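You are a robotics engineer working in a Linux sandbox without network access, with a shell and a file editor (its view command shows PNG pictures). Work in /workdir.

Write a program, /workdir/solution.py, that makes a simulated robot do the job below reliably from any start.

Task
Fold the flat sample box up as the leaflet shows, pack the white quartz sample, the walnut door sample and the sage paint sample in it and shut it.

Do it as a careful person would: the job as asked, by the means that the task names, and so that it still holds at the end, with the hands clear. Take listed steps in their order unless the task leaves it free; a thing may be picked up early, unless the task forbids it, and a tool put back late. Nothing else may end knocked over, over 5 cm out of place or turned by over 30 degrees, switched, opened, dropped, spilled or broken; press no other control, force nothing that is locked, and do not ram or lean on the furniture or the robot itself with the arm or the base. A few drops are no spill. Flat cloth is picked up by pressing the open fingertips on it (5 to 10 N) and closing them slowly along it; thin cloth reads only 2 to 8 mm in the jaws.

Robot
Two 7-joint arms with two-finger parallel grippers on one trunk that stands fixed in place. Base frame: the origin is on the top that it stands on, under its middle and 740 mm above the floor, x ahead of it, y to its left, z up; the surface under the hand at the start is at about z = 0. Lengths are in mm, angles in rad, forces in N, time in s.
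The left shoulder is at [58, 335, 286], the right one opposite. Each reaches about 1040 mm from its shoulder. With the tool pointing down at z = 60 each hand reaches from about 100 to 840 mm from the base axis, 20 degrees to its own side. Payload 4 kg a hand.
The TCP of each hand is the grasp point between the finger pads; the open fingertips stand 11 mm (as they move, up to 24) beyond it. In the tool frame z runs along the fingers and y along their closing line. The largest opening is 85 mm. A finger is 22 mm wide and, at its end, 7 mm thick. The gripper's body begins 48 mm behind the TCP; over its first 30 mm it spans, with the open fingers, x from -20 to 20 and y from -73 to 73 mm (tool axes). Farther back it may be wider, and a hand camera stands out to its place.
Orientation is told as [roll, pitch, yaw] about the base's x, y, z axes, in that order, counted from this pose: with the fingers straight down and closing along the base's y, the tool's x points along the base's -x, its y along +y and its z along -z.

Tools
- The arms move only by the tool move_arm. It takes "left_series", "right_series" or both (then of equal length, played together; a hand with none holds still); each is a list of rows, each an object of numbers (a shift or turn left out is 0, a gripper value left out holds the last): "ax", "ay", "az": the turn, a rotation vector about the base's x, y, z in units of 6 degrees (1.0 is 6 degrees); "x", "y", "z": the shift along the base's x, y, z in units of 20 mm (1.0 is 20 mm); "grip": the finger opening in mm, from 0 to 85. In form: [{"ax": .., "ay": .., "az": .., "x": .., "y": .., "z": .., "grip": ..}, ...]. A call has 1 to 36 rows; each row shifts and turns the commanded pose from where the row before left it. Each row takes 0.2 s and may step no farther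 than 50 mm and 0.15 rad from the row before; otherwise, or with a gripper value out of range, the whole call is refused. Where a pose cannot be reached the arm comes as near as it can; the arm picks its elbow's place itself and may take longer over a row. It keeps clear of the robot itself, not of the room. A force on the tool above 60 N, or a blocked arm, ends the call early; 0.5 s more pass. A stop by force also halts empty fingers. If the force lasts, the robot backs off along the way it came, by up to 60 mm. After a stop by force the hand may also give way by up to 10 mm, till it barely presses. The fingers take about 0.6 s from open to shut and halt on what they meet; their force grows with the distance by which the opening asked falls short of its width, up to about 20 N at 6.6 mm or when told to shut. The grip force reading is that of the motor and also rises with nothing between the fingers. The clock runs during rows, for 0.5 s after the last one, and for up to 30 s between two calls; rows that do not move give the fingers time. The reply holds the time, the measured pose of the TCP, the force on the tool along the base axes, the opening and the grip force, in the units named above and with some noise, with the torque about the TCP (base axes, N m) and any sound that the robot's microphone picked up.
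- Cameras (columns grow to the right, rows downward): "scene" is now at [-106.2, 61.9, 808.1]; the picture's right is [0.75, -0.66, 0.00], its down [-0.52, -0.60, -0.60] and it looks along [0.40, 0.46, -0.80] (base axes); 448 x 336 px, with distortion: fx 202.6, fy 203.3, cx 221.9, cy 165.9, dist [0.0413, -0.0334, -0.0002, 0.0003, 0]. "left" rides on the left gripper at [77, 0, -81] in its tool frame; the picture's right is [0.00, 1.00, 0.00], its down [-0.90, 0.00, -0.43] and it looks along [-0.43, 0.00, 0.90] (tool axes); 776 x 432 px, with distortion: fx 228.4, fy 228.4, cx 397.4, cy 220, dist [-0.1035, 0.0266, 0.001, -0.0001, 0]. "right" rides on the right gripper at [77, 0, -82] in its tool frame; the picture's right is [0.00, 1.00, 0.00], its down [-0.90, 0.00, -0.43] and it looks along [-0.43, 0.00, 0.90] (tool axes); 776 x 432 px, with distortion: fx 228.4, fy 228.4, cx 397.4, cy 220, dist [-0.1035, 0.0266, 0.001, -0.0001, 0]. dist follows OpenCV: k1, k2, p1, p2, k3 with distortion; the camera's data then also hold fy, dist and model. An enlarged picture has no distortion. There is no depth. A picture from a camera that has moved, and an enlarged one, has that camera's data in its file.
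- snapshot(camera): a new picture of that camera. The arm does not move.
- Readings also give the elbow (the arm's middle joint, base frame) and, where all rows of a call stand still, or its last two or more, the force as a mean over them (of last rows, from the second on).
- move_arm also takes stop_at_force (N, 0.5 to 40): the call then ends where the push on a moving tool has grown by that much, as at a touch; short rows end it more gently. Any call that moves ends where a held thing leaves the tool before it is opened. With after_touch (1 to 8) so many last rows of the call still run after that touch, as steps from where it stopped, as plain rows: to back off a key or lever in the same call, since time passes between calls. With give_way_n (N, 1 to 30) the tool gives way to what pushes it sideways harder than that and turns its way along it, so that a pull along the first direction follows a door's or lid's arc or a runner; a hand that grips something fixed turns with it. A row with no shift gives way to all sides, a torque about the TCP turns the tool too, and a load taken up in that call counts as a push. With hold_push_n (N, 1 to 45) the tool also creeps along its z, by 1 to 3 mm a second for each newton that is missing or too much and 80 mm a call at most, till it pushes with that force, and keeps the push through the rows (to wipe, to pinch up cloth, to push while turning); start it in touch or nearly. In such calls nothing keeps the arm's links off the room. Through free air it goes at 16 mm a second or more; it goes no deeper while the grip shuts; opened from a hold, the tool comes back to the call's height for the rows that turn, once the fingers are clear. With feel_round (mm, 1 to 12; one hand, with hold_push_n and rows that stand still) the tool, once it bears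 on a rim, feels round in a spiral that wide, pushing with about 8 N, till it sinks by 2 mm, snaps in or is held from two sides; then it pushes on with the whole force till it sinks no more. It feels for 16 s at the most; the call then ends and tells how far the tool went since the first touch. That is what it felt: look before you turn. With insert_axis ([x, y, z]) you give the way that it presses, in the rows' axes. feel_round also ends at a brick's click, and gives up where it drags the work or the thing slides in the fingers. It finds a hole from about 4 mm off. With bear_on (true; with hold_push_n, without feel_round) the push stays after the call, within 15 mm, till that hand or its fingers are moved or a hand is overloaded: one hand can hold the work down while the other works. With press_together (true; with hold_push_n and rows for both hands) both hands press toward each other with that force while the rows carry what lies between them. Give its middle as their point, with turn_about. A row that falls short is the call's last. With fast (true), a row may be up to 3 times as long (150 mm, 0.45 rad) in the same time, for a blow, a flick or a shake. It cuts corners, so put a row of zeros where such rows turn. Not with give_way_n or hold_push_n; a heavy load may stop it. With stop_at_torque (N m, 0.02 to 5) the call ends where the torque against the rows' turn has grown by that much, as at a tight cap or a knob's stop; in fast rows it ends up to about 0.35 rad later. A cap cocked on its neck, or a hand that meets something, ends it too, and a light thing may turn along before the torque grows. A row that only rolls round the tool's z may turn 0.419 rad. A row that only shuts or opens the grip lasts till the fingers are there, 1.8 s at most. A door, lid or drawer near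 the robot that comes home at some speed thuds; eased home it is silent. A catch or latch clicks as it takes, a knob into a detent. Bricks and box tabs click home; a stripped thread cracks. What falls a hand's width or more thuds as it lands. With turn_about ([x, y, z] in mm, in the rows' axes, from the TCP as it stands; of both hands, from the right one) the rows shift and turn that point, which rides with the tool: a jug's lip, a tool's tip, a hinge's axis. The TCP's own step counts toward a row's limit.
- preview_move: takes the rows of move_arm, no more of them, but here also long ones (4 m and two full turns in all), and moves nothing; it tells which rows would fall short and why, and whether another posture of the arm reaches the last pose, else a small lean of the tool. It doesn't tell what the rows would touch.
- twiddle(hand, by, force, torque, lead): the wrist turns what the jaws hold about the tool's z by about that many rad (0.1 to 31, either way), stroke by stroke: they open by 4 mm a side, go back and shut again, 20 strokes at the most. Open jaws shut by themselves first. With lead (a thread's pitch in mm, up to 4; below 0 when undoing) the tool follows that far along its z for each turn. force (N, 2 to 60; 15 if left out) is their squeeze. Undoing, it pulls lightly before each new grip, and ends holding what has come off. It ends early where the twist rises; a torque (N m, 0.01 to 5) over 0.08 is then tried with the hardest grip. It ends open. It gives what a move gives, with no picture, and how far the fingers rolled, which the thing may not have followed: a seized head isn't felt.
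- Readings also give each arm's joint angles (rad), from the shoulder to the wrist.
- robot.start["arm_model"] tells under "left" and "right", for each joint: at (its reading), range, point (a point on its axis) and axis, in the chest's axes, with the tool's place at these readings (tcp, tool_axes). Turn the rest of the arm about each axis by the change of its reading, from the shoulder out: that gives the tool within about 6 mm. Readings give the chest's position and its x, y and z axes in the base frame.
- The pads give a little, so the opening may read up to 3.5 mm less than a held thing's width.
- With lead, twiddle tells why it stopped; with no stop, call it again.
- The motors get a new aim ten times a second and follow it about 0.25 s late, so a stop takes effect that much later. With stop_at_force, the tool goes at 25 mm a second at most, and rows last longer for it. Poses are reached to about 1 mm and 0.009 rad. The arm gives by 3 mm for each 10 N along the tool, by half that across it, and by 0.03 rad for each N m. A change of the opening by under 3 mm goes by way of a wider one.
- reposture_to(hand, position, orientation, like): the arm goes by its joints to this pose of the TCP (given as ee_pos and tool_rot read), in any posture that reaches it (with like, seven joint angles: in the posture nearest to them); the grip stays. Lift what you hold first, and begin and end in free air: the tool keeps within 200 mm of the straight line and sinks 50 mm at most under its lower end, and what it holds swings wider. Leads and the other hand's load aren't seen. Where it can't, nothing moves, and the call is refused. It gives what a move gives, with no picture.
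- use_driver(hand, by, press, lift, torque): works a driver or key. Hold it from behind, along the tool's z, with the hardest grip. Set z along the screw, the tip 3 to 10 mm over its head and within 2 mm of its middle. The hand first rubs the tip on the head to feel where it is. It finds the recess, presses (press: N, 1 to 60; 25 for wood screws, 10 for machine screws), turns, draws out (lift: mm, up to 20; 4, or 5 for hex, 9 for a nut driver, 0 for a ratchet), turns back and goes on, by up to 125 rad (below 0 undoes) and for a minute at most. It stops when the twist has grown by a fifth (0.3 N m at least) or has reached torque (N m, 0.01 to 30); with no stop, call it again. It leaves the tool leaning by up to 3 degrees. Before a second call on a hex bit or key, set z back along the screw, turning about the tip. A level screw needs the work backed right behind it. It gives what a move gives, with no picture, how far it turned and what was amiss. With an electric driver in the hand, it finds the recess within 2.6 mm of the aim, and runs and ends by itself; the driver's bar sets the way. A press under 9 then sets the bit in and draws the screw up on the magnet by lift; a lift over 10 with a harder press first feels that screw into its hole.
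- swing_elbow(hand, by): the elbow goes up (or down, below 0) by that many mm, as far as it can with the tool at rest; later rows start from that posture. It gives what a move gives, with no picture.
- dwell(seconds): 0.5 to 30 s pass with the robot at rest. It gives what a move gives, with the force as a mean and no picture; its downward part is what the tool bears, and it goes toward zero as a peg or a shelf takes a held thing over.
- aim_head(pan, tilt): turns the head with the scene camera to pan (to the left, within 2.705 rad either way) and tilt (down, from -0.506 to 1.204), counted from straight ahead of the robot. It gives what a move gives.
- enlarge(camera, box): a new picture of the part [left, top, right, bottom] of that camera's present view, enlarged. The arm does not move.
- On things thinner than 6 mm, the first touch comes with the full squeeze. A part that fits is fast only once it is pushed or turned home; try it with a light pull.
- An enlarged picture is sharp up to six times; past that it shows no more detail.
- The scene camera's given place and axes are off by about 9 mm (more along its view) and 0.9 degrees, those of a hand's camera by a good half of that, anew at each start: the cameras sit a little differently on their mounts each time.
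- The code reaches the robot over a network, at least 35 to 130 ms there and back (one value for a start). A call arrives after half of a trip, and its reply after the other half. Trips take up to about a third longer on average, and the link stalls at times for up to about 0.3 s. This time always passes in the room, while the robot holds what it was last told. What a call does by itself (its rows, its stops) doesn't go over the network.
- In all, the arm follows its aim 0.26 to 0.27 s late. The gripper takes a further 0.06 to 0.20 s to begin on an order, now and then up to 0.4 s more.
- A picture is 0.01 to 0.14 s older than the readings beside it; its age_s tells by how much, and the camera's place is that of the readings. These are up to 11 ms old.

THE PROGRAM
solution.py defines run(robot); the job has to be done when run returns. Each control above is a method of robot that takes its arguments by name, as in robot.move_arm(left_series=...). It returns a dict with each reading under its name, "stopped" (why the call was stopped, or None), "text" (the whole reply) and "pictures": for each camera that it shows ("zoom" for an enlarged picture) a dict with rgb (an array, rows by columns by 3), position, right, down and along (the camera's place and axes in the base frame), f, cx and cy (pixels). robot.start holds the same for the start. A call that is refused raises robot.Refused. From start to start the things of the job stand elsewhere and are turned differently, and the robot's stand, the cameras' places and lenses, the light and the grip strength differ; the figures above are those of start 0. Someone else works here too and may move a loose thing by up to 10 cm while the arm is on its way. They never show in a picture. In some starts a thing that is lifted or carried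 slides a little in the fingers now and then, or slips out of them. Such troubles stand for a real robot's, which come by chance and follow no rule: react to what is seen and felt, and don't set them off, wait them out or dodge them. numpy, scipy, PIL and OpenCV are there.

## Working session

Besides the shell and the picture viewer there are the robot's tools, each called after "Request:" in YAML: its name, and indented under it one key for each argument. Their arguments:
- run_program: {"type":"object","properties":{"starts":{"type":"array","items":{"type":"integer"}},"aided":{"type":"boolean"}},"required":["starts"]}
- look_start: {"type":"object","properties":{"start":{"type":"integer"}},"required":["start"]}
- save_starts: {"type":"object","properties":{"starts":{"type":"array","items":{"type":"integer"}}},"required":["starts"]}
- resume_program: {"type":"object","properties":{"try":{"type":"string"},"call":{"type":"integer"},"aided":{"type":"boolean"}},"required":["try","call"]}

Start 0 reads:
time_s: 0.0
left_ee_pos: [443.7, 607.7, 287.4]
left_tool_rot: [0.0, 0.0, 0.0]
left_ft_force: [0.7, -0.1, 0.7]
left_wrist_torque: [0.01, 0.05, -0.02]
left_grip_width: 85.2
left_gripper_force: 0.0
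left_joint angles: [-0.398, 0.417, 0.354, 1.41, -0.145, 1.34, -2.384]
left_elbow: [215.6, 401.4, 671.0]
right_ee_pos: [375.7, 22.0, 235.6]
right_tool_rot: [0.002, 0.0, 0.0]
right_ft_force: [0.9, 0.9, 0.9]
right_wrist_torque: [0.02, 0.0, 0.04]
right_grip_width: 85.3
right_gripper_force: 0.2
right_joint angles: [0.812, 0.449, -0.038, 1.515, 0.017, 1.178, 2.29]
right_elbow: [188.2, -202.0, 664.5]
chest position: [-0.1, -0.2, 285.8]
chest axes: [[1.0, 0.0002, 0.0], [-0.0002, 1.0, 0.0], [0.0, 0.0, 1.0]]
head pan, tilt: [0.855, 0.922]
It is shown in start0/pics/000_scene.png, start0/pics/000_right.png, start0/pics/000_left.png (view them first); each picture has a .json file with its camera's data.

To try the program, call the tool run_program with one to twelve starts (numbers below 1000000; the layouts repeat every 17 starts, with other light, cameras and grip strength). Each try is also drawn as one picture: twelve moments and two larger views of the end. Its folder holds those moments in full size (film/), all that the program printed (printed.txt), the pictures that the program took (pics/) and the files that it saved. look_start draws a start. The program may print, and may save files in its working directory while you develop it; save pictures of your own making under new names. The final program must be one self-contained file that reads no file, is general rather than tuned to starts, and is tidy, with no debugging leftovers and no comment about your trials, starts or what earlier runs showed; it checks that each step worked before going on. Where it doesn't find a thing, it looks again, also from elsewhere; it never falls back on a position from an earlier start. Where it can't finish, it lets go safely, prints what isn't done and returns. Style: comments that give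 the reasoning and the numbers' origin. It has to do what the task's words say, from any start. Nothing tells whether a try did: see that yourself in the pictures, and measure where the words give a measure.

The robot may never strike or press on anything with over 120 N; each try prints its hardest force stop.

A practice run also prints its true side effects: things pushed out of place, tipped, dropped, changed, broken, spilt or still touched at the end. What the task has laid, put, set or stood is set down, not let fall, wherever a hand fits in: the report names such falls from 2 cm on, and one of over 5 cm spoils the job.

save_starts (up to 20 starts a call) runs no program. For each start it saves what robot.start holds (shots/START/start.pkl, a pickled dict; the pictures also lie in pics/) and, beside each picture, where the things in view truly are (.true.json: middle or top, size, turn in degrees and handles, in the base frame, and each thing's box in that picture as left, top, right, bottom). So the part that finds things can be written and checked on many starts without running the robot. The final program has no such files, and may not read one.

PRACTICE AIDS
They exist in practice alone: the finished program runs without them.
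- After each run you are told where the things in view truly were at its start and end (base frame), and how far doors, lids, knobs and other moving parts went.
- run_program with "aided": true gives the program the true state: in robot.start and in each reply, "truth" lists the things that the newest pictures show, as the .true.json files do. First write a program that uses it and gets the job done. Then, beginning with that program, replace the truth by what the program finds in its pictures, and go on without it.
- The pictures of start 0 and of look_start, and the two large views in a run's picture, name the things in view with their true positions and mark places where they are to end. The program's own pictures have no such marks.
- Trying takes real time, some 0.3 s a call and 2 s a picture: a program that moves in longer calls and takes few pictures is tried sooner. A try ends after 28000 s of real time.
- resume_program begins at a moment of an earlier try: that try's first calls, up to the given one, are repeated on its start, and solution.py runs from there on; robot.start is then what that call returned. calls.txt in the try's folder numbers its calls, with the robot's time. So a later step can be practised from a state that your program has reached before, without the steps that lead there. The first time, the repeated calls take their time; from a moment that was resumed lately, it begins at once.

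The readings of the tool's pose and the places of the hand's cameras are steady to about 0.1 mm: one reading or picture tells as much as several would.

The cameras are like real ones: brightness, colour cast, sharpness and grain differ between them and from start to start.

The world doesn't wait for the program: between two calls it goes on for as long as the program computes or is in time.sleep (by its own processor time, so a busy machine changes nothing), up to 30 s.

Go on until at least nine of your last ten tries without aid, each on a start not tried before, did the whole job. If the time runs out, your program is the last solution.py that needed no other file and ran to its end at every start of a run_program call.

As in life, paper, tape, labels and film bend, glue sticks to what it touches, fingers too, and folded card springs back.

```bash
cd /workdir; ls -laR . | head -50; for f in start0/pics/*.json; do echo $f; cat $f; echo; done; nproc; free -g; python3 -c "import numpy, scipy, cv2, PIL; print(numpy.__version__, scipy.__version__, cv2.__version__, PIL.__version__)"; python3 --version
```

```text
.:
total 16
drwxr-xr-x  4 agent agent 4096 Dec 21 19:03 .
drwxr-xr-x 22 root  root  4096 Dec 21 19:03 ..
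drwxr-xr-x  2 agent agent 4096 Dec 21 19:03 pics
drwxr-xr-x  3 agent agent 4096 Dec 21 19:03 start0

./pics:
total 8
drwxr-xr-x 2 agent agent 4096 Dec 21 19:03 .
drwxr-xr-x 4 agent agent 4096 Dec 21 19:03 ..

./start0:
total 12
drwxr-xr-x 3 agent agent 4096 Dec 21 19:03 .
drwxr-xr-x 4 agent agent 4096 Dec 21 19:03 ..
drwxr-xr-x 2 agent agent 4096 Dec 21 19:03 pics

./start0/pics:
total 1040
drwxr-xr-x 2 agent agent   4096 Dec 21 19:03 .
drwxr-xr-x 3 agent agent   4096 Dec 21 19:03 ..
-rw-r--r-- 1 agent agent    271 Jan  1  1970 000_left.json
-rw-r--r-- 1 agent agent 409889 Jan  1  1970 000_left.png
-rw-r--r-- 1 agent agent    270 Jan  1  1970 000_right.json
-rw-r--r-- 1 agent agent 417617 Jan  1  1970 000_right.png
-rw-r--r-- 1 agent agent    274 Jan  1  1970 000_scene.json
-rw-r--r-- 1 agent agent 212755 Jan  1  1970 000_scene.png
start0/pics/000_left.json
{"position": [367.8, 607.4, 368.9], "right": [-0.0003, 1.0, 0.0011], "down": [0.9032, -0.0003, 0.4293], "along": [0.4293, 0.0011, -0.9032], "f": 228.4, "cx": 397.4, "cy": 220.0, "fy": 228.4, "dist": [-0.1035, 0.0266, 0.001, -0.0001, 0], "model": "radial", "age_s": 0.042}
start0/pics/000_right.json
{"position": [299.5, 21.7, 316.9], "right": [-0.0006, 1.0, 0.0021], "down": [0.9029, -0.0004, 0.4299], "along": [0.4299, 0.0022, -0.9029], "f": 228.4, "cx": 397.4, "cy": 220.0, "fy": 228.4, "dist": [-0.1035, 0.0266, 0.001, -0.0001, 0], "model": "radial", "age_s": 0.014}
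start0/pics/000_scene.json
{"position": [-106.2, 61.9, 808.1], "right": [0.7549, -0.6559, 0.0], "down": [-0.5225, -0.6014, -0.6044], "along": [0.3964, 0.4562, -0.7967], "f": 202.6, "cx": 221.9, "cy": 165.9, "fy": 203.3, "dist": [0.0413, -0.0334, -0.0002, 0.0003, 0], "model": "radial", "age_s": 0.037}
2
               total        used        free      shared  buff/cache   available
Mem:               3           0           3           0           0           3
Swap:              0           0           0
2.3.5 1.16.1 4.12.0 12.3.0
Python 3.13.15
```

View /workdir/start0/pics/000_scene.png

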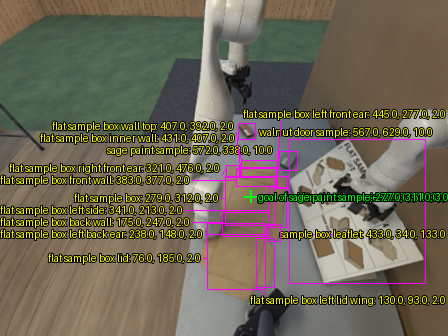

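View /workdir/start0/pics/000_right.png

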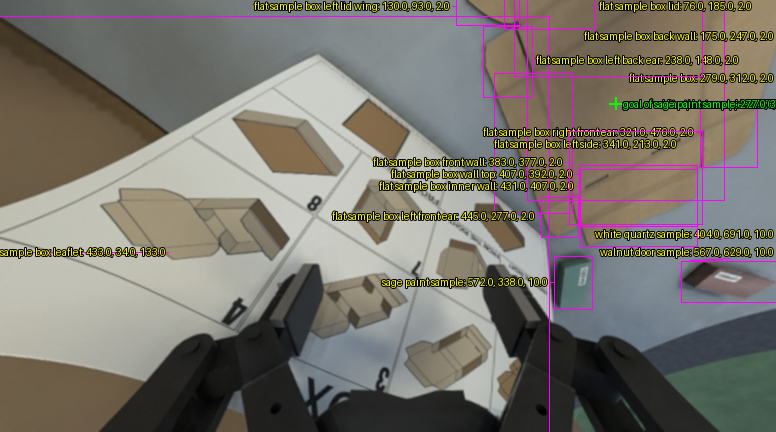

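View /workdir/start0/pics/000_left.png

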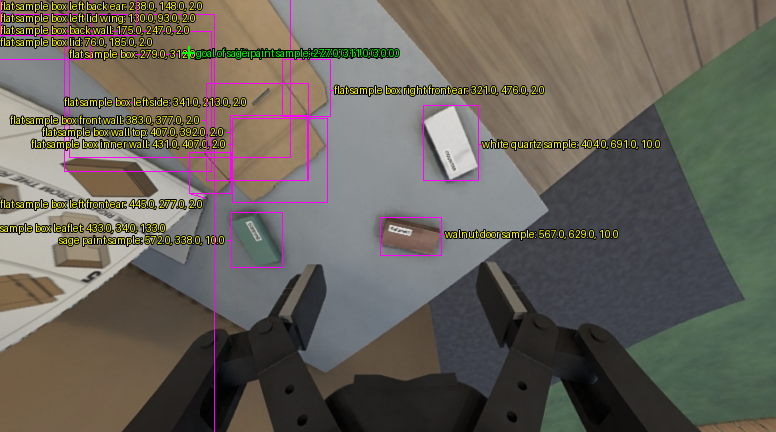

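Request:
save_starts:
  starts: [0,1,2,3,4,5,6,7,8,9,10,11,12,13,14,15,16]

```text
shots/0: start.pkl, pics/000_scene.true.json, pics/000_right.true.json, pics/000_left.true.json
shots/1: start.pkl, pics/000_scene.true.json, pics/000_right.true.json, pics/000_left.true.json
shots/2: start.pkl, pics/000_scene.true.json, pics/000_right.true.json, pics/000_left.true.json
shots/3: start.pkl, pics/000_scene.true.json, pics/000_right.true.json, pics/000_left.true.json
shots/4: start.pkl, pics/000_scene.true.json, pics/000_right.true.json, pics/000_left.true.json
shots/5: start.pkl, pics/000_scene.true.json, pics/000_right.true.json, pics/000_left.true.json
shots/6: start.pkl, pics/000_scene.true.json, pics/000_right.true.json, pics/000_left.true.json
shots/7: start.pkl, pics/000_scene.true.json, pics/000_right.true.json, pics/000_left.true.json
shots/8: start.pkl, pics/000_scene.true.json, pics/000_right.true.json, pics/000_left.true.json
shots/9: start.pkl, pics/000_scene.true.json, pics/000_right.true.json, pics/000_left.true.json
shots/10: start.pkl, pics/000_scene.true.json, pics/000_right.true.json, pics/000_left.true.json
shots/11: start.pkl, pics/000_scene.true.json, pics/000_right.true.json, pics/000_left.true.json
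shots/12: start.pkl, pics/000_scene.true.json, pics/000_right.true.json, pics/000_left.true.json
start 13: the simulator could not run this start; take another
shots/14: start.pkl, pics/000_scene.true.json, pics/000_right.true.json, pics/000_left.true.json
shots/15: start.pkl, pics/000_scene.true.json, pics/000_right.true.json, pics/000_left.true.json
shots/16: start.pkl, pics/000_scene.true.json, pics/000_right.true.json, pics/000_left.true.json
```

```bash
cd /workdir; ls -R shots | head -40
```

```text
shots:
0
1
10
11
12
14
15
16
2
3
4
5
6
7
8
9

shots/0:
pics
start.pkl

shots/0/pics:
000_left.json
000_left.png
000_left.true.json
000_right.json
000_right.png
000_right.true.json
000_scene.json
000_scene.png
000_scene.true.json

shots/1:
pics
start.pkl

shots/1/pics:
000_left.json
000_left.png
```

```bash
cd /workdir; cat shots/0/pics/000_scene.true.json; echo; python3 -c "
import pickle
s=pickle.load(open('shots/0/start.pkl','rb'))
for k,v in s.items():
    if k=='pictures':
        for c,p in v.items(): print(c,{a:(b if a!='rgb' else b.shape) for a,b in p.items()})
    else: print(k,':',v)
"
```

```text
{"time_s": 0.0, "things": [{"name": "flat sample box", "centre": [279.0, 312.0, 2.0], "size": [183.0, 193.0, 3.0], "yaw": 122.0, "tilt": 0, "foot_top_z": [0.0, 3.0], "box": [225, 176, 275, 225]}, {"name": "white quartz sample", "centre": [404.0, 691.0, 10.0], "size": [100.0, 48.0, 20.0], "yaw": 27.0, "tilt": 0, "foot_top_z": [0.0, 20.0]}, {"name": "flat sample box inside", "top": [277.0, 311.0, 3.0], "size": [156.0, 156.0], "yaw": 122.0}, {"name": "walnut door sample", "centre": [567.0, 629.0, 10.0], "size": [100.0, 48.0, 20.0], "yaw": -105.0, "tilt": 0, "foot_top_z": [0.0, 20.0], "box": [238, 123, 255, 139]}, {"name": "sage paint sample", "centre": [572.0, 338.0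, 10.0], "size": [100.0, 48.0, 20.0], "yaw": -166.0, "tilt": 0, "foot_top_z": [0.0, 20.0], "box": [279, 151, 297, 170]}, {"name": "sample box leaflet", "centre": [433.0, 34.0, 133.0], "size": [420.0, 193.0, 265.0], "yaw": -127.0, "tilt": 0, "foot_top_z": [0.0, 265.0], "box": [289, 139, 425, 283]}, {"name": "flat sample box left back ear", "centre": [238.0, 148.0, 2.0], "handles": [[213.0, 145.0, 2.0]], "moves": "turns", "axis": [-0.53, 0.85, 0.0], "pivot": [262.0, 163.0, 2.0], "now": 0.0, "shut_open": [90.0, 0.0], "box": [267, 224, 280, 241]}, {"name": "flat sample box left side", "centre": [341.0, 213.0, 2.0], "moves": "turns", "axis": [-0.85, -0.53, 0.0], "pivot": [327.0, 234.0, 2.0], "now": 0.0, "shut_open": [90.0, 0.0], "box": [269, 187, 286, 227]}, {"name": "flat sample box right front ear", "centre": [321.0, 476.0, 2.0], "handles": [[342.0, 484.0, 2.0]], "moves": "turns", "axis": [0.53, -0.85, 0.0], "pivot": [296.0, 461.0, 2.0], "now": -0.0, "shut_open": [90.0, 0.0], "box": [226, 165, 239, 177]}, {"name": "flat sample box left lid wing", "centre": [130.0, 93.0, 2.0], "handles": [[128.0, 74.0, 2.0]], "moves": "turns", "axis": [-0.85, -0.53, 0.0], "pivot": [122.0, 112.0, 2.0], "now": 0.0, "shut_open": [90.0, 0.0], "box": [256, 238, 274, 287]}, {"name": "flat sample box inner wall", "centre": [431.0, 407.0, 2.0], "handles": [[446.0, 416.0, 2.0]], "moves": "turns", "axis": [0.53, -0.85, 0.0], "pivot": [410.0, 394.0, 2.0], "now": 0.0, "shut_open": [90.0, 0.0], "box": [241, 160, 277, 176]}, {"name": "flat sample box left front ear", "centre": [445.0, 277.0, 2.0], "handles": [[459.0, 298.0, 2.0]], "moves": "turns", "axis": [0.53, -0.85, 0.0], "pivot": [420.0, 261.0, 2.0], "now": -0.0, "shut_open": [90.0, 0.0], "box": [276, 176, 287, 188]}, {"name": "flat sample box wall top",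 "centre": [407.0, 392.0, 2.0], "moves": "turns", "axis": [0.53, -0.85, 0.0], "pivot": [404.0, 390.0, 2.0], "now": -0.0, "shut_open": [90.0, 0.0], "box": [240, 167, 276, 177]}, {"name": "flat sample box front wall", "centre": [383.0, 377.0, 2.0], "moves": "turns", "axis": [0.53, -0.85, 0.0], "pivot": [361.0, 363.0, 2.0], "now": -0.0, "shut_open": [90.0, 0.0], "box": [236, 168, 277, 186]}, {"name": "flat sample box back wall", "centre": [175.0, 247.0, 2.0], "moves": "turns", "axis": [-0.53, 0.85, 0.0], "pivot": [197.0, 261.0, 2.0], "now": -0.0, "shut_open": [90.0, 0.0], "box": [222, 212, 269, 236]}, {"name": "flat sample box lid", "centre": [76.0, 185.0, 2.0], "moves": "turns", "axis": [-0.53, 0.85, 0.0], "pivot": [154.0, 234.0, 2.0], "now": 0.0, "shut_open": [90.0, 0.0], "box": [207, 223, 265, 289]}]}
stopped : None
text : time_s: 0.0
left_ee_pos: [443.7, 607.7, 287.4]
left_tool_rot: [0.0, 0.0, 0.0]
left_ft_force: [0.7, -0.1, 0.7]
left_wrist_torque: [0.01, 0.05, -0.02]
left_grip_width: 85.2
left_gripper_force: 0.0
left_joint angles: [-0.398, 0.417, 0.354, 1.41, -0.145, 1.34, -2.384]
left_elbow: [215.6, 401.4, 671.0]
right_ee_pos: [375.7, 22.0, 235.6]
right_tool_rot: [0.002, 0.0, 0.0]
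right_ft_force: [0.9, 0.9, 0.9]
right_wrist_torque: [0.02, 0.0, 0.04]
right_grip_width: 85.3
right_gripper_force: 0.2
right_joint angles: [0.812, 0.449, -0.038, 1.515, 0.017, 1.178, 2.29]
right_elbow: [188.2, -202.0, 664.5]
chest position: [-0.1, -0.2, 285.8]
chest axes: [[1.0, 0.0002, 0.0], [-0.0002, 1.0, 0.0], [0.0, 0.0, 1.0]]
head pan, tilt: [0.855, 0.922]
time_s : 0.0
left_ee_pos : [443.7, 607.7, 287.4]
left_tool_rot : [0.0, 0.0, 0.0]
left_ft_force : [0.7, -0.1, 0.7]
left_wrist_torque : [0.01, 0.05, -0.02]
left_grip_width : 85.2
left_gripper_force : 0.0
left_joint angles : [-0.398, 0.417, 0.354, 1.41, -0.145, 1.34, -2.384]
left_elbow : [215.6, 401.4, 671.0]
right_ee_pos : [375.7, 22.0, 235.6]
right_tool_rot : [0.002, 0.0, 0.0]
right_ft_force : [0.9, 0.9, 0.9]
right_wrist_torque : [0.02, 0.0, 0.04]
right_grip_width : 85.3
right_gripper_force : 0.2
right_joint angles : [0.812, 0.449, -0.038, 1.515, 0.017, 1.178, 2.29]
right_elbow : [188.2, -202.0, 664.5]
chest position : [-0.1, -0.2, 285.8]
chest axes : [[1.0, 0.0002, 0.0], [-0.0002, 1.0, 0.0], [0.0, 0.0, 1.0]]
head pan, tilt : [0.855, 0.922]
scene {'position': array([-106.2,   61.9,  808.1]), 'right': array([ 0.7549, -0.6559,  0.    ]), 'down': array([-0.5225, -0.6014, -0.6044]), 'along': array([ 0.3964,  0.4562, -0.7967]), 'f': 202.6, 'cx': 221.9, 'cy': 165.9, 'fy': 203.3, 'dist': array([ 0.0413, -0.0334, -0.0002,  0.0003,  0.    ]), 'model': 'radial', 'age_s': 0.037, 'rgb': (336, 448, 3)}
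right {'position': array([299.5,  21.7, 316.9]), 'right': array([-6.0e-04,  1.0e+00,  2.1e-03]), 'down': array([ 9.029e-01, -4.000e-04,  4.299e-01]), 'along': array([ 0.4299,  0.0022, -0.9029]), 'f': 228.4, 'cx': 397.4, 'cy': 220.0, 'fy': 228.4, 'dist': array([-1.035e-01,  2.660e-02,  1.000e-03, -1.000e-04,  0.000e+00]), 'model': 'radial', 'age_s': 0.014, 'rgb': (432, 776, 3)}
left {'position': array([367.8, 607.4, 368.9]), 'right': array([-3.0e-04,  1.0e+00,  1.1e-03]), 'down': array([ 9.032e-01, -3.000e-04,  4.293e-01]), 'along': array([ 0.4293,  0.0011, -0.9032]), 'f': 228.4, 'cx': 397.4, 'cy': 220.0, 'fy': 228.4, 'dist': array([-1.035e-01,  2.660e-02,  1.000e-03, -1.000e-04,  0.000e+00]), 'model': 'radial', 'age_s': 0.042, 'rgb': (432, 776, 3)}
arm_model : {'left': {'at': [-0.39846, 0.41748, 0.3536, 1.40953, -0.14469, 1.33971, -2.38429], 'range': [[-3.05433, 3.05433], [-2.19911, 2.19911], [-3.05433, 3.05433], [0.03491, 2.53073], [-3.05433, 3.05433], [-2.04204, 2.04204], [-3.05433, 3.05433]], 'point': [[60.0, 330.0, -128.3], [57.9, 335.0, 0.0], [134.1, 373.9, 192.3], [216.8, 402.3, 383.8], [368.5, 536.9, 335.2], [443.6, 607.7, 311.0], [443.7, 607.6, 143.5]], 'axis': [[0.0, 0.0, -1.0], [-0.388, 0.9216, 0.0], [0.3737, 0.1573, 0.9141], [-0.6558, 0.7418, 0.1404], [0.7075, 0.6687, -0.2287], [-0.6869, 0.7267, 0.0], [0.0003, 0.0003, -1.0]], 'slides': [False, False, False, False, False, False, False], 'tcp': [443.8, 607.6, 1.5], 'tool_axes': [[-1.0, 0.0, -0.0003], [0.0, 1.0, 0.0003], [0.0003, 0.0003, -1.0]]}, 'right': {'at': [0.81158, 0.44838, -0.0377, 1.5146, 0.01763, 1.17775, 2.28917], 'range': [[-3.05433, 3.05433], [-2.19911, 2.19911], [-3.05433, 3.05433], [0.03491, 2.53073], [-3.05433, 3.05433], [-2.04204, 2.04204], [-3.05433, 3.05433]], 'point': [[60.0, -330.0, -128.3],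 [63.9, -333.7, 0.0], [131.3, -271.9, 189.6], [189.3, -201.6, 379.3], [311.3, -52.3, 299.8], [375.6, 21.5, 259.4], [375.6, 21.8, 91.9]], 'axis': [[0.0, 0.0, 1.0], [-0.7254, 0.6883, 0.0], [-0.2984, -0.3144, -0.9012], [-0.7483, 0.6632, 0.0164], [-0.6083, -0.6958, 0.3819], [-0.7529, 0.6582, 0.0], [-0.0008, -0.0009, 1.0]], 'slides': [False, False, False, False, False, False, False], 'tcp': [375.7, 21.9, -50.1], 'tool_axes': [[-1.0, 0.0, -0.0008], [0.0, 1.0, 0.0009], [0.0008, 0.0009, -1.0]]}}
```

```bash
cd /workdir; mkdir -p tmp; python3 -c "
from PIL import Image, ImageDraw
import os
ids=[0,1,2,3,4,5,6,7,8,9,10,11,12,14,15,16]
W=Image.new('RGB',(448*4,336*4))
for n,i in enumerate(ids):
    im=Image.open(f'shots/{i}/pics/000_scene.png').convert('RGB')
    ImageDraw.Draw(im).text((5,5),str(i),fill=(255,255,0))
    W.paste(im,(448*(n%4),336*(n//4)))
W.save('tmp/scenes.png')
"
```

```text
(no output)
```

View /workdir/tmp/scenes.png

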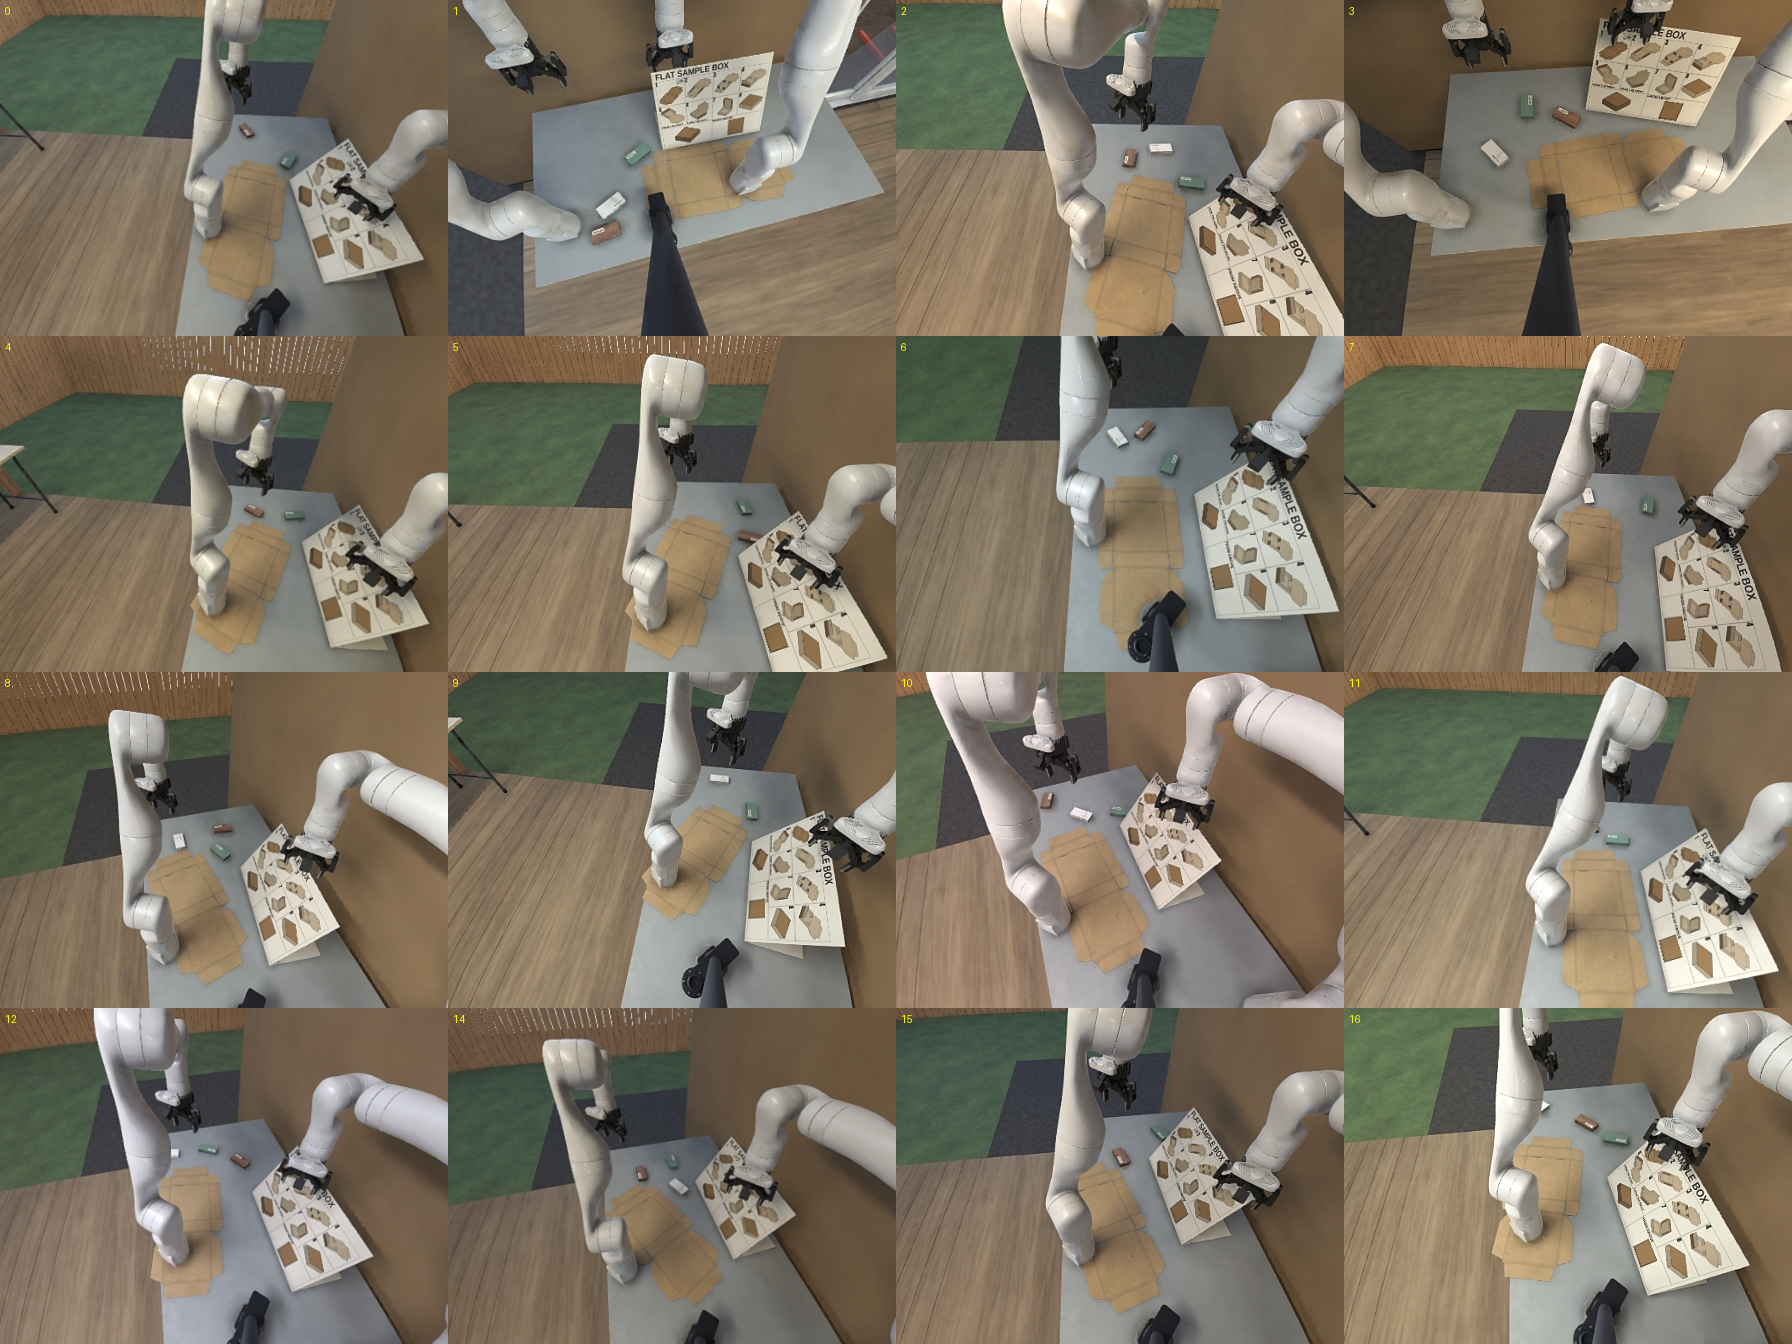

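```bash
cd /workdir; python3 -c "
import json,pickle,numpy as np
ids=[0,1,2,3,4,5,6,7,8,9,10,11,12,14,15,16]
for i in ids:
    T={}
    for c in ['scene','left','right']:
        for t in json.load(open(f'shots/{i}/pics/000_{c}.true.json'))['things']: T[t['name']]=t
    s=pickle.load(open(f'shots/{i}/start.pkl','rb'))
    print('==',i,'L',s['left_ee_pos'],'R',s['right_ee_pos'],s['chest position'],s['head pan, tilt'], s['pictures']['scene']['position'], s['pictures']['left']['f'])
    for n,t in T.items():
        if 'size' in t and 'centre' in t: print('   ',n,t['centre'],t['size'],t['yaw'])
        if n.endswith('inside'): print('   ',n,t)
    print('   lid',T.get('flat sample box lid',{}).get('centre'), [n for n in T if 'moves' in T[n]].__len__())
"
```

```text
== 0 L [443.7, 607.7, 287.4] R [375.7, 22.0, 235.6] [-0.1, -0.2, 285.8] [0.855, 0.922] [-106.2   61.9  808.1] 228.4
    flat sample box [279.0, 312.0, 2.0] [183.0, 193.0, 3.0] 122.0
    white quartz sample [404.0, 691.0, 10.0] [100.0, 48.0, 20.0] 27.0
    flat sample box inside {'name': 'flat sample box inside', 'top': [277.0, 311.0, 3.0], 'size': [156.0, 156.0], 'yaw': 122.0}
    walnut door sample [567.0, 629.0, 10.0] [100.0, 48.0, 20.0] -105.0
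    sage paint sample [572.0, 338.0, 10.0] [100.0, 48.0, 20.0] -166.0
    sample box leaflet [433.0, 34.0, 133.0] [420.0, 193.0, 265.0] -127.0
   lid [76.0, 185.0, 2.0] 10
== 1 L [399.0, 228.6, 310.0] R [436.9, -143.3, 253.0] [-0.1, -0.2, 285.8] [-0.25, 1.201] [-101.3  -14.9  788. ] 228.4
    flat sample box [121.0, -169.0, 2.0] [183.0, 193.0, 3.0] 176.0
    white quartz sample [94.0, 168.0, 10.0] [100.0, 48.0, 20.0] -63.0
    flat sample box inside {'name': 'flat sample box inside', 'top': [121.0, -170.0, 3.0], 'size': [156.0, 156.0], 'yaw': 176.0}
    walnut door sample [3.0, 200.0, 10.0] [100.0, 48.0, 20.0] 96.0
    sage paint sample [273.0, 34.0, 10.0] [100.0, 48.0, 20.0] 117.0
    sample box leaflet [359.0, -283.0, 133.0] [420.0, 193.0, 265.0] -92.0
   lid None 8
== 2 L [363.4, 446.2, 331.2] R [371.4, 60.0, 245.9] [0.1, 0.0, 285.9] [0.782, 0.878] [-99.8  59.8 811.7] 228.4
    flat sample box [281.0, 279.0, 2.0] [183.0, 193.0, 3.0] 120.0
    white quartz sample [613.0, 469.0, 10.0] [100.0, 48.0, 20.0] 138.0
    flat sample box inside {'name': 'flat sample box inside', 'top': [279.0, 278.0, 3.0], 'size': [156.0, 156.0], 'yaw': 120.0}
    walnut door sample [466.0, 532.0, 10.0] [100.0, 48.0, 20.0] -146.0
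    sage paint sample [548.0, 257.0, 10.0] [100.0, 48.0, 20.0] 127.0
    sample box leaflet [348.0, -45.0, 133.0] [420.0, 193.0, 265.0] -130.0
   lid None 10
== 3 L [430.2, 162.9, 259.1] R [480.7, -253.4, 257.8] [0.1, -0.0, 285.8] [-0.087, 1.201] [-99.7  -5.2 788.1] 228.4
    flat sample box [162.0, -113.0, 2.0] [183.0, 193.0, 3.0] -174.0
    white quartz sample [264.0, 208.0, 10.0] [100.0, 48.0, 20.0] -141.0
    flat sample box inside {'name': 'flat sample box inside', 'top': [162.0, -115.0, 3.0], 'size': [156.0, 156.0], 'yaw': -174.0}
    walnut door sample [393.0, -60.0, 10.0] [100.0, 48.0, 20.0] 54.0
    sage paint sample [452.0, 88.0, 10.0] [100.0, 48.0, 20.0] -3.0
    sample box leaflet [462.0, -364.0, 133.0] [420.0, 193.0, 265.0] -105.0
   lid [187.0, -351.0, 2.0] 10
== 4 L [375.6, 474.3, 322.8] R [374.6, 32.6, 283.2] [-0.1, -0.0, 285.9] [0.911, 0.754] [-103.6   72.7  822.7] 228.4
    flat sample box [317.0, 380.0, 2.0] [183.0, 193.0, 3.0] 113.0
    white quartz sample [366.0, 665.0, 10.0] [100.0, 48.0, 20.0] 52.0
    flat sample box inside {'name': 'flat sample box inside', 'top': [316.0, 379.0, 3.0], 'size': [156.0, 156.0], 'yaw': 113.0}
    walnut door sample [523.0, 580.0, 10.0] [100.0, 48.0, 20.0] 104.0
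    sage paint sample [668.0, 421.0, 10.0] [100.0, 48.0, 20.0] 148.0
    sample box leaflet [493.0, 70.0, 133.0] [420.0, 193.0, 265.0] -131.0
   lid None 10
== 5 L [425.9, 581.3, 307.9] R [369.9, 68.4, 246.6] [0.0, 0.0, 285.8] [0.84, 0.757] [-98.6  68.3 822.3] 228.4
    flat sample box [331.0, 408.0, 2.0] [183.0, 193.0, 3.0] 113.0
    white quartz sample [369.0, 646.0, 10.0] [100.0, 48.0, 20.0] -139.0
    flat sample box inside {'name': 'flat sample box inside', 'top': [329.0, 407.0, 3.0], 'size': [156.0, 156.0], 'yaw': 113.0}
    walnut door sample [577.0, 280.0, 10.0] [100.0, 48.0, 20.0] -64.0
    sage paint sample [720.0, 407.0, 10.0] [100.0, 48.0, 20.0] -128.0
    sample box leaflet [399.0, 44.0, 133.0] [420.0, 193.0, 265.0] -131.0
   lid None 10
== 6 L [421.4, 623.3, 260.6] R [370.9, 63.4, 318.3] [-0.0, 0.2, 285.8] [0.771, 1.075] [-109.3   49.4  796.3] 228.4
    flat sample box [195.0, 233.0, 2.0] [183.0, 193.0, 3.0] 133.0
    white quartz sample [433.0, 568.0, 10.0] [100.0, 48.0, 20.0] -107.0
    flat sample box inside {'name': 'flat sample box inside', 'top': [194.0, 232.0, 3.0], 'size': [156.0, 156.0], 'yaw': 133.0}
    walnut door sample [545.0, 510.0, 10.0] [100.0, 48.0, 20.0] -173.0
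    sage paint sample [477.0, 319.0, 10.0] [100.0, 48.0, 20.0] 21.0
    sample box leaflet [344.0, -49.0, 133.0] [420.0, 193.0, 265.0] -137.0
   lid None 9
== 7 L [474.6, 539.9, 233.2] R [372.0, 56.6, 315.1] [-0.0, 0.2, 286.0] [0.852, 0.857] [-103.2   64.8  813.4] 228.4
    flat sample box [268.0, 349.0, 2.0] [183.0, 193.0, 3.0] 128.0
    white quartz sample [459.0, 538.0, 10.0] [100.0, 48.0, 20.0] 54.0
    flat sample box inside {'name': 'flat sample box inside', 'top': [266.0, 348.0, 3.0], 'size': [156.0, 156.0], 'yaw': 128.0}
    walnut door sample [350.0, 639.0, 10.0] [100.0, 48.0, 20.0] -130.0
    sage paint sample [638.0, 297.0, 10.0] [100.0, 48.0, 20.0] -149.0
    sample box leaflet [358.0, -58.0, 133.0] [420.0, 193.0, 265.0] -142.0
   lid None 10
== 8 L [448.0, 604.6, 264.1] R [375.9, 8.2, 322.1] [-0.1, 0.1, 285.8] [0.504, 0.794] [-81.4  43.5 819. ] 228.4
    flat sample box [301.0, 419.0, 2.0] [183.0, 193.0, 3.0] 145.0
    white quartz sample [505.0, 603.0, 10.0] [100.0, 48.0, 20.0] 46.0
    flat sample box inside {'name': 'flat sample box inside', 'top': [300.0, 417.0, 3.0], 'size': [156.0, 156.0], 'yaw': 145.0}
    walnut door sample [703.0, 453.0, 10.0] [100.0, 48.0, 20.0] 128.0
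    sage paint sample [547.0, 380.0, 10.0] [100.0, 48.0, 20.0] 72.0
    sample box leaflet [408.0, 44.0, 133.0] [420.0, 193.0, 265.0] -141.0
   lid [165.0, 222.0, 2.0] 10
== 9 L [428.2, 475.1, 327.8] R [375.9, 19.3, 309.1] [-0.1, 0.1, 285.8] [0.918, 1.004] [-113.6   60.6  801.6] 228.4
    flat sample box [312.0, 362.0, 2.0] [183.0, 193.0, 3.0] 108.0
    white quartz sample [632.0, 616.0, 10.0] [100.0, 48.0, 20.0] -45.0
    flat sample box inside {'name': 'flat sample box inside', 'top': [310.0, 361.0, 3.0], 'size': [156.0, 156.0], 'yaw': 108.0}
    walnut door sample [423.0, 663.0, 10.0] [100.0, 48.0, 20.0] 16.0
    sage paint sample [600.0, 354.0, 10.0] [100.0, 48.0, 20.0] -135.0
    sample box leaflet [364.0, 30.0, 133.0] [420.0, 193.0, 265.0] -142.0
   lid None 10
== 10 L [416.0, 461.1, 319.5] R [373.0, 47.9, 323.8] [-0.1, -0.1, 285.7] [0.398, 0.913] [-83.8  32.  808.8] 228.4
    flat sample box [274.0, 349.0, 2.0] [183.0, 193.0, 3.0] 140.0
    white quartz sample [526.0, 492.0, 10.0] [100.0, 48.0, 20.0] -91.0
    flat sample box inside {'name': 'flat sample box inside', 'top': [273.0, 348.0, 3.0], 'size': [156.0, 156.0], 'yaw': 140.0}
    walnut door sample [542.0, 698.0, 10.0] [100.0, 48.0, 20.0] 23.0
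    sage paint sample [618.0, 324.0, 10.0] [100.0, 48.0, 20.0] 104.0
    sample box leaflet [449.0, 86.0, 133.0] [420.0, 193.0, 265.0] -138.0
   lid None 10
== 11 L [501.3, 522.3, 260.8] R [371.0, 62.9, 262.8] [0.1, 0.0, 285.7] [0.869, 0.843] [-103.8   66.5  814.7] 228.4
    flat sample box [286.0, 342.0, 2.0] [183.0, 193.0, 3.0] 140.0
    white quartz sample [338.0, 626.0, 10.0] [100.0, 48.0, 20.0] 53.0
    flat sample box inside {'name': 'flat sample box inside', 'top': [285.0, 341.0, 3.0], 'size': [156.0, 156.0], 'yaw': 140.0}
    walnut door sample [481.0, 609.0, 10.0] [100.0, 48.0, 20.0] 148.0
    sage paint sample [537.0, 470.0, 10.0] [100.0, 48.0, 20.0] 136.0
    sample box leaflet [423.0, 71.0, 133.0] [420.0, 193.0, 265.0] -131.0
   lid [131.0, 160.0, 2.0] 10
== 12 L [409.1, 508.0, 294.9] R [374.6, 35.1, 273.0] [0.2, 0.0, 285.7] [0.536, 0.901] [-88.2  42.6 809.8] 228.4
    flat sample box [266.0, 427.0, 2.0] [183.0, 193.0, 3.0] 125.0
    white quartz sample [450.0, 698.0, 10.0] [100.0, 48.0, 20.0] 123.0
    flat sample box inside {'name': 'flat sample box inside', 'top': [265.0, 426.0, 3.0], 'size': [156.0, 156.0], 'yaw': 125.0}
    walnut door sample [601.0, 343.0, 10.0] [100.0, 48.0, 20.0] 78.0
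    sage paint sample [590.0, 537.0, 10.0] [100.0, 48.0, 20.0] -76.0
    sample box leaflet [374.0, -11.0, 133.0] [420.0, 193.0, 265.0] -136.0
   lid None 10
== 14 L [432.1, 650.2, 259.4] R [373.3, 46.4, 300.0] [-0.0, -0.0, 285.7] [0.539, 0.822] [-84.2  45.3 816.5] 228.4
    flat sample box [278.0, 379.0, 2.0] [183.0, 193.0, 3.0] 161.0
    white quartz sample [511.0, 350.0, 10.0] [100.0, 48.0, 20.0] -107.0
    flat sample box inside {'name': 'flat sample box inside', 'top': [278.0, 377.0, 3.0], 'size': [156.0, 156.0], 'yaw': 161.0}
    walnut door sample [489.0, 573.0, 10.0] [100.0, 48.0, 20.0] -133.0
    sage paint sample [655.0, 475.0, 10.0] [100.0, 48.0, 20.0] 46.0
    sample box leaflet [518.0, 77.0, 133.0] [420.0, 193.0, 265.0] -133.0
   lid [202.0, 152.0, 2.0] 10
== 15 L [444.0, 479.7, 332.1] R [376.0, 12.1, 274.2] [-0.0, 0.1, 285.7] [0.661, 0.909] [-94.6  50.9 809. ] 228.4
    flat sample box [236.0, 404.0, 2.0] [183.0, 193.0, 3.0] 150.0
    white quartz sample [412.0, 641.0, 10.0] [100.0, 48.0, 20.0] 42.0
    flat sample box inside {'name': 'flat sample box inside', 'top': [235.0, 403.0, 3.0], 'size': [156.0, 156.0], 'yaw': 150.0}
    walnut door sample [487.0, 490.0, 10.0] [100.0, 48.0, 20.0] -120.0
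    sage paint sample [741.0, 433.0, 10.0] [100.0, 48.0, 20.0] -112.0
    sample box leaflet [502.0, 163.0, 133.0] [420.0, 193.0, 265.0] -131.0
   lid [117.0, 196.0, 2.0] 10
== 16 L [463.5, 602.2, 269.6] R [368.6, 75.0, 287.5] [-0.1, -0.1, 285.8] [0.648, 0.979] [-97.7  47.1 803.5] 228.4
    flat sample box [251.0, 425.0, 2.0] [183.0, 193.0, 3.0] 122.0
    white quartz sample [517.0, 691.0, 10.0] [100.0, 48.0, 20.0] 177.0
    flat sample box inside {'name': 'flat sample box inside', 'top': [250.0, 424.0, 3.0], 'size': [156.0, 156.0], 'yaw': 122.0}
    walnut door sample [585.0, 461.0, 10.0] [100.0, 48.0, 20.0] -92.0
    sage paint sample [583.0, 306.0, 10.0] [100.0, 48.0, 20.0] -66.0
    sample box leaflet [331.0, 9.0, 133.0] [420.0, 193.0, 265.0] -131.0
   lid None 9
```

```bash
cd /workdir; python3 -c "
import json,pickle,numpy as np
ids=[0,1,2,3,4,5,6,7,8,9,10,11,12,14,15,16]
A={}
for i in ids:
    T={}
    for c in ['scene','left','right']:
        for t in json.load(open(f'shots/{i}/pics/000_{c}.true.json'))['things']: T[t['name']]=t
    b=T['flat sample box inside']; c=np.array(b['top'][:2]); 
    a=T['flat sample box front wall']['pivot']; l=T['flat sample box lid']['centre']
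    u=np.array(a[:2])-np.array(l[:2]); u/=np.linalg.norm(u); v=np.array([-u[1],u[0]])
    for n,t in T.items():
        if 'moves' in t:
            f=lambda p:[(np.array(p[:2])-c)@u,(np.array(p[:2])-c)@v]
            A.setdefault(n,[]).append(f(t['centre'])+f(t['pivot'])+[np.dot(t['axis'][:2],u),np.dot(t['axis'][:2],v)]+(f(t['handles'][0]) if 'handles' in t else [0,0])+t['shut_open'])
for n,v in A.items():
    v=np.array(v); print(n,len(v),np.round(v.mean(0),1),np.round(v.std(0).max(),1))
"
```

```text
Traceback (most recent call last):
  File "<string>", line 10, in <module>
    a=T['flat sample box front wall']['pivot']; l=T['flat sample box lid']['centre']
                                                  ~^^^^^^^^^^^^^^^^^^^^^^^
KeyError: 'flat sample box lid'
```

```bash
cd /workdir; python3 -c "
import json,pickle,numpy as np
ids=[0,1,2,3,4,5,6,7,8,9,10,11,12,14,15,16]
A={}
for i in ids:
    T={}
    for c in ['scene','left','right']:
        for t in json.load(open(f'shots/{i}/pics/000_{c}.true.json'))['things']: T[t['name']]=t
    b=T['flat sample box inside']; c=np.array(b['top'][:2]); 
    y=np.radians(b['yaw']-90)
    u=np.array([np.cos(y),np.sin(y)]); v=np.array([-u[1],u[0]])
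    f=lambda p:[(np.array(p[:2])-c)@u,(np.array(p[:2])-c)@v]
    print(i,'Lbase',np.round(f([60,330])),'Rbase',np.round(f([60,-330])),'post',np.round(f([0,0])),'leaflet',np.round(f(T['sample box leaflet']['centre'])),(T['sample box leaflet']['yaw']-b['yaw']+90)%360,[np.round(f(T[n]['centre'])).tolist() for n in ['white quartz sample','walnut door sample','sage paint sample']])
    for n,t in T.items():
        if 'moves' in t:
            A.setdefault(n,[]).append(f(t['centre'])+f(t['pivot'])+[np.dot(t['axis'][:2],u),np.dot(t['axis'][:2],v)]+(f(t['handles'][0]) if 'handles' in t else [0,0])+t['shut_open'])
np.set_printoptions(suppress=True,linewidth=200)
for n,v in A.items():
    v=np.array(v); print(n,len(v),np.round(v.mean(0),1),np.round(v.std(0).max(),1))
"
```

```text
0 Lbase [-174.  131.] Rbase [-524. -429.] post [-400. -117.] leaflet [ -14. -318.] 201.0 [[309.0, 255.0], [414.0, 116.0], [264.0, -133.0]]
1 Lbase [495.  96.] Rbase [-164.   50.] post [161. 133.] leaflet [ -96. -245.] 182.0 [[335.0, 51.0], [361.0, 144.0], [214.0, -137.0]]
2 Lbase [-164.  155.] Rbase [-494. -417.] post [-381. -101.] leaflet [-102. -314.] 200.0 [[385.0, -2.0], [289.0, 126.0], [222.0, -153.0]]
3 Lbase [453.  55.] Rbase [-203.  124.] post [131. 149.] leaflet [-279. -272.] 159.0 [[311.0, -135.0], [31.0, -235.0], [172.0, -310.0]]
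4 Lbase [-255.   55.] Rbase [-513. -553.] post [-439. -225.] leaflet [  42. -354.] 206.0 [[158.0, 244.0], [269.0, 104.0], [340.0, -99.0]]
5 Lbase [-278.   34.] Rbase [-536. -573.] post [-462. -246.] leaflet [ -77. -361.] 206.0 [[130.0, 204.0], [179.0, -214.0], [360.0, -153.0]]
6 Lbase [-31. 163.] Rbase [-481. -320.] post [-300.  -37.] leaflet [ -82. -308.] 180.0 [[404.0, 83.0], [446.0, -36.0], [266.0, -129.0]]
7 Lbase [-173.  113.] Rbase [-580. -407.] post [-424. -110.] leaflet [-177. -377.] 180.0 [[269.0, 31.0], [245.0, 178.0], [262.0, -269.0]]
8 Lbase [-209.  147.] Rbase [-750. -232.] post [-514.    7.] leaflet [-244. -302.] 164.0 [[270.0, -61.0], [261.0, -309.0], [111.0, -224.0]]
9 Lbase [-247.   48.] Rbase [-451. -580.] post [-406. -248.] leaflet [ -51. -331.] 200.0 [[385.0, 143.0], [201.0, 252.0], [274.0, -96.0]]
10 Lbase [-151.  152.] Rbase [-656. -273.] post [-442.  -15.] leaflet [ -88. -303.] 172.0 [[273.0, -101.0], [441.0, 19.0], [203.0, -280.0]]
11 Lbase [-153.  165.] Rbase [-659. -259.] post [-444.   -1.] leaflet [-118. -279.] 179.0 [[252.0, 143.0], [331.0, 22.0], [261.0, -110.0]]
12 Lbase [-223.   39.] Rbase [-602. -502.] post [-461. -197.] leaflet [-161. -420.] 189.0 [[308.0, 117.0], [228.0, -261.0], [330.0, -95.0]]
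14 Lbase [-115.  191.] Rbase [-739.  -24.] post [-447.  140.] leaflet [-206. -325.] 156.0 [[50.0, -229.0], [254.0, -136.0], [215.0, -325.0]]
15 Lbase [-151.  115.] Rbase [-722. -215.] post [-467.    2.] leaflet [ -74. -351.] 169.0 [[295.0, -34.0], [201.0, -175.0], [279.0, -423.0]]
16 Lbase [-211.   21.] Rbase [-561. -539.] post [-437. -227.] leaflet [-151. -395.] 197.0 [[368.0, 85.0], [304.0, -146.0], [220.0, -277.0]]
flat sample box left back ear 16 [-119.6 -117.4  -90.9 -118.    -0.     1.  -141.7 -107.3   90.     0. ] 0.7
flat sample box left side 15 [   2.  -117.3    2.1  -91.4   -1.    -0.     0.     0.    90.     0. ] 0.6
flat sample box right front ear 14 [124.  117.4  94.6 117.9   0.   -1.  146.6 113.1  90.    0. ] 0.8
flat sample box left lid wing 14 [-240.6 -107.7 -237.3  -87.7   -1.    -0.  -252.3 -122.6   90.     0. ] 1.1
flat sample box inner wall 16 [181.3   0.4 156.2   0.3   0.   -1.  198.6   0.4  90.    0. ] 1.1
flat sample box left front ear 16 [ 124.5 -116.8   95.3 -117.5    0.    -1.   147.3 -106.6   90.     0. ] 0.8
flat sample box wall top 16 [152.9   0.2 149.5   0.4   0.   -1.    0.    0.   90.    0. ] 0.9
flat sample box front wall 16 [124.    0.2  98.5   0.2   0.   -1.    0.    0.   90.    0. ] 0.7
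flat sample box back wall 13 [-120.5   -0.3  -94.8   -0.3   -0.     1.     0.     0.    90.     0. ] 0.5
flat sample box lid 6 [-237.5   -0.5 -145.8   -0.3    0.     1.     0.     0.    90.     0. ] 1.1
flat sample box right side 9 [  1.5 117.1   1.6  91.5   1.    0.    0.    0.   90.    0. ] 0.7
flat sample box lid flap 3 [-349.9   -1.2 -329.    -0.9   -0.     1.  -363.9   -1.3   90.     0. ] 0.6
flat sample box right back ear 2 [-120.4  116.7  -91.7  117.7   -0.     1.  -142.5  112.    90.     0. ] 0.7
```

Request:
look_start:
  start: 3

```text
time_s: 0.0
left_ee_pos: [430.2, 162.9, 259.1]
left_tool_rot: [0.0, 0.0, 0.0]
left_ft_force: [-0.4, 1.2, -0.8]
left_wrist_torque: [-0.01, 0.02, 0.0]
left_grip_width: 85.4
left_gripper_force: 0.0
left_joint angles: [-0.072, 0.354, -0.674, 1.67, 0.236, 1.197, 2.485]
left_elbow: [204.1, 347.1, 681.8]
right_ee_pos: [480.7, -253.4, 257.8]
right_tool_rot: [0.0, 0.0, 0.0]
right_ft_force: [-0.2, 0.2, -1.5]
right_wrist_torque: [-0.03, 0.0, -0.03]
right_grip_width: 85.0
right_gripper_force: 0.0
right_joint angles: [-0.436, 0.482, -0.923, 1.6, 0.4, 1.26, 2.583]
right_elbow: [228.8, -416.6, 660.6]
chest position: [0.1, -0.0, 285.8]
chest axes: [[1.0, 0.0, 0.0], [0.0, 1.0, 0.0], [0.0, 0.0, 1.0]]
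head pan, tilt: [-0.087, 1.201]
pictures: runs/002_start3/pics/000_scene.png, runs/002_start3/pics/000_right.png, runs/002_start3/pics/000_left.png
```

```bash
cd /workdir; cat > solution.py <<'EOF'
import numpy as np
def run(robot):
    r = robot.enlarge(camera="scene", box=[195,45,335,150])
    print(r['text'])
    for b in ([200,65,270,118],[255,55,330,111],[203,100,273,152],[255,90,325,142]):
        r = robot.enlarge(camera="scene", box=b)
    print({k:(v if k!='rgb' else v.shape) for k,v in r['pictures']['zoom'].items()})
    r = robot.enlarge(camera="scene", box=[185,115,355,235])
    r = robot.move_arm(left_series=[{"z":1}])
    print(r['text']); print(r.keys()); print(r['pictures'].keys())
    print(dir(robot))
EOF
```

```text
(no output)
```

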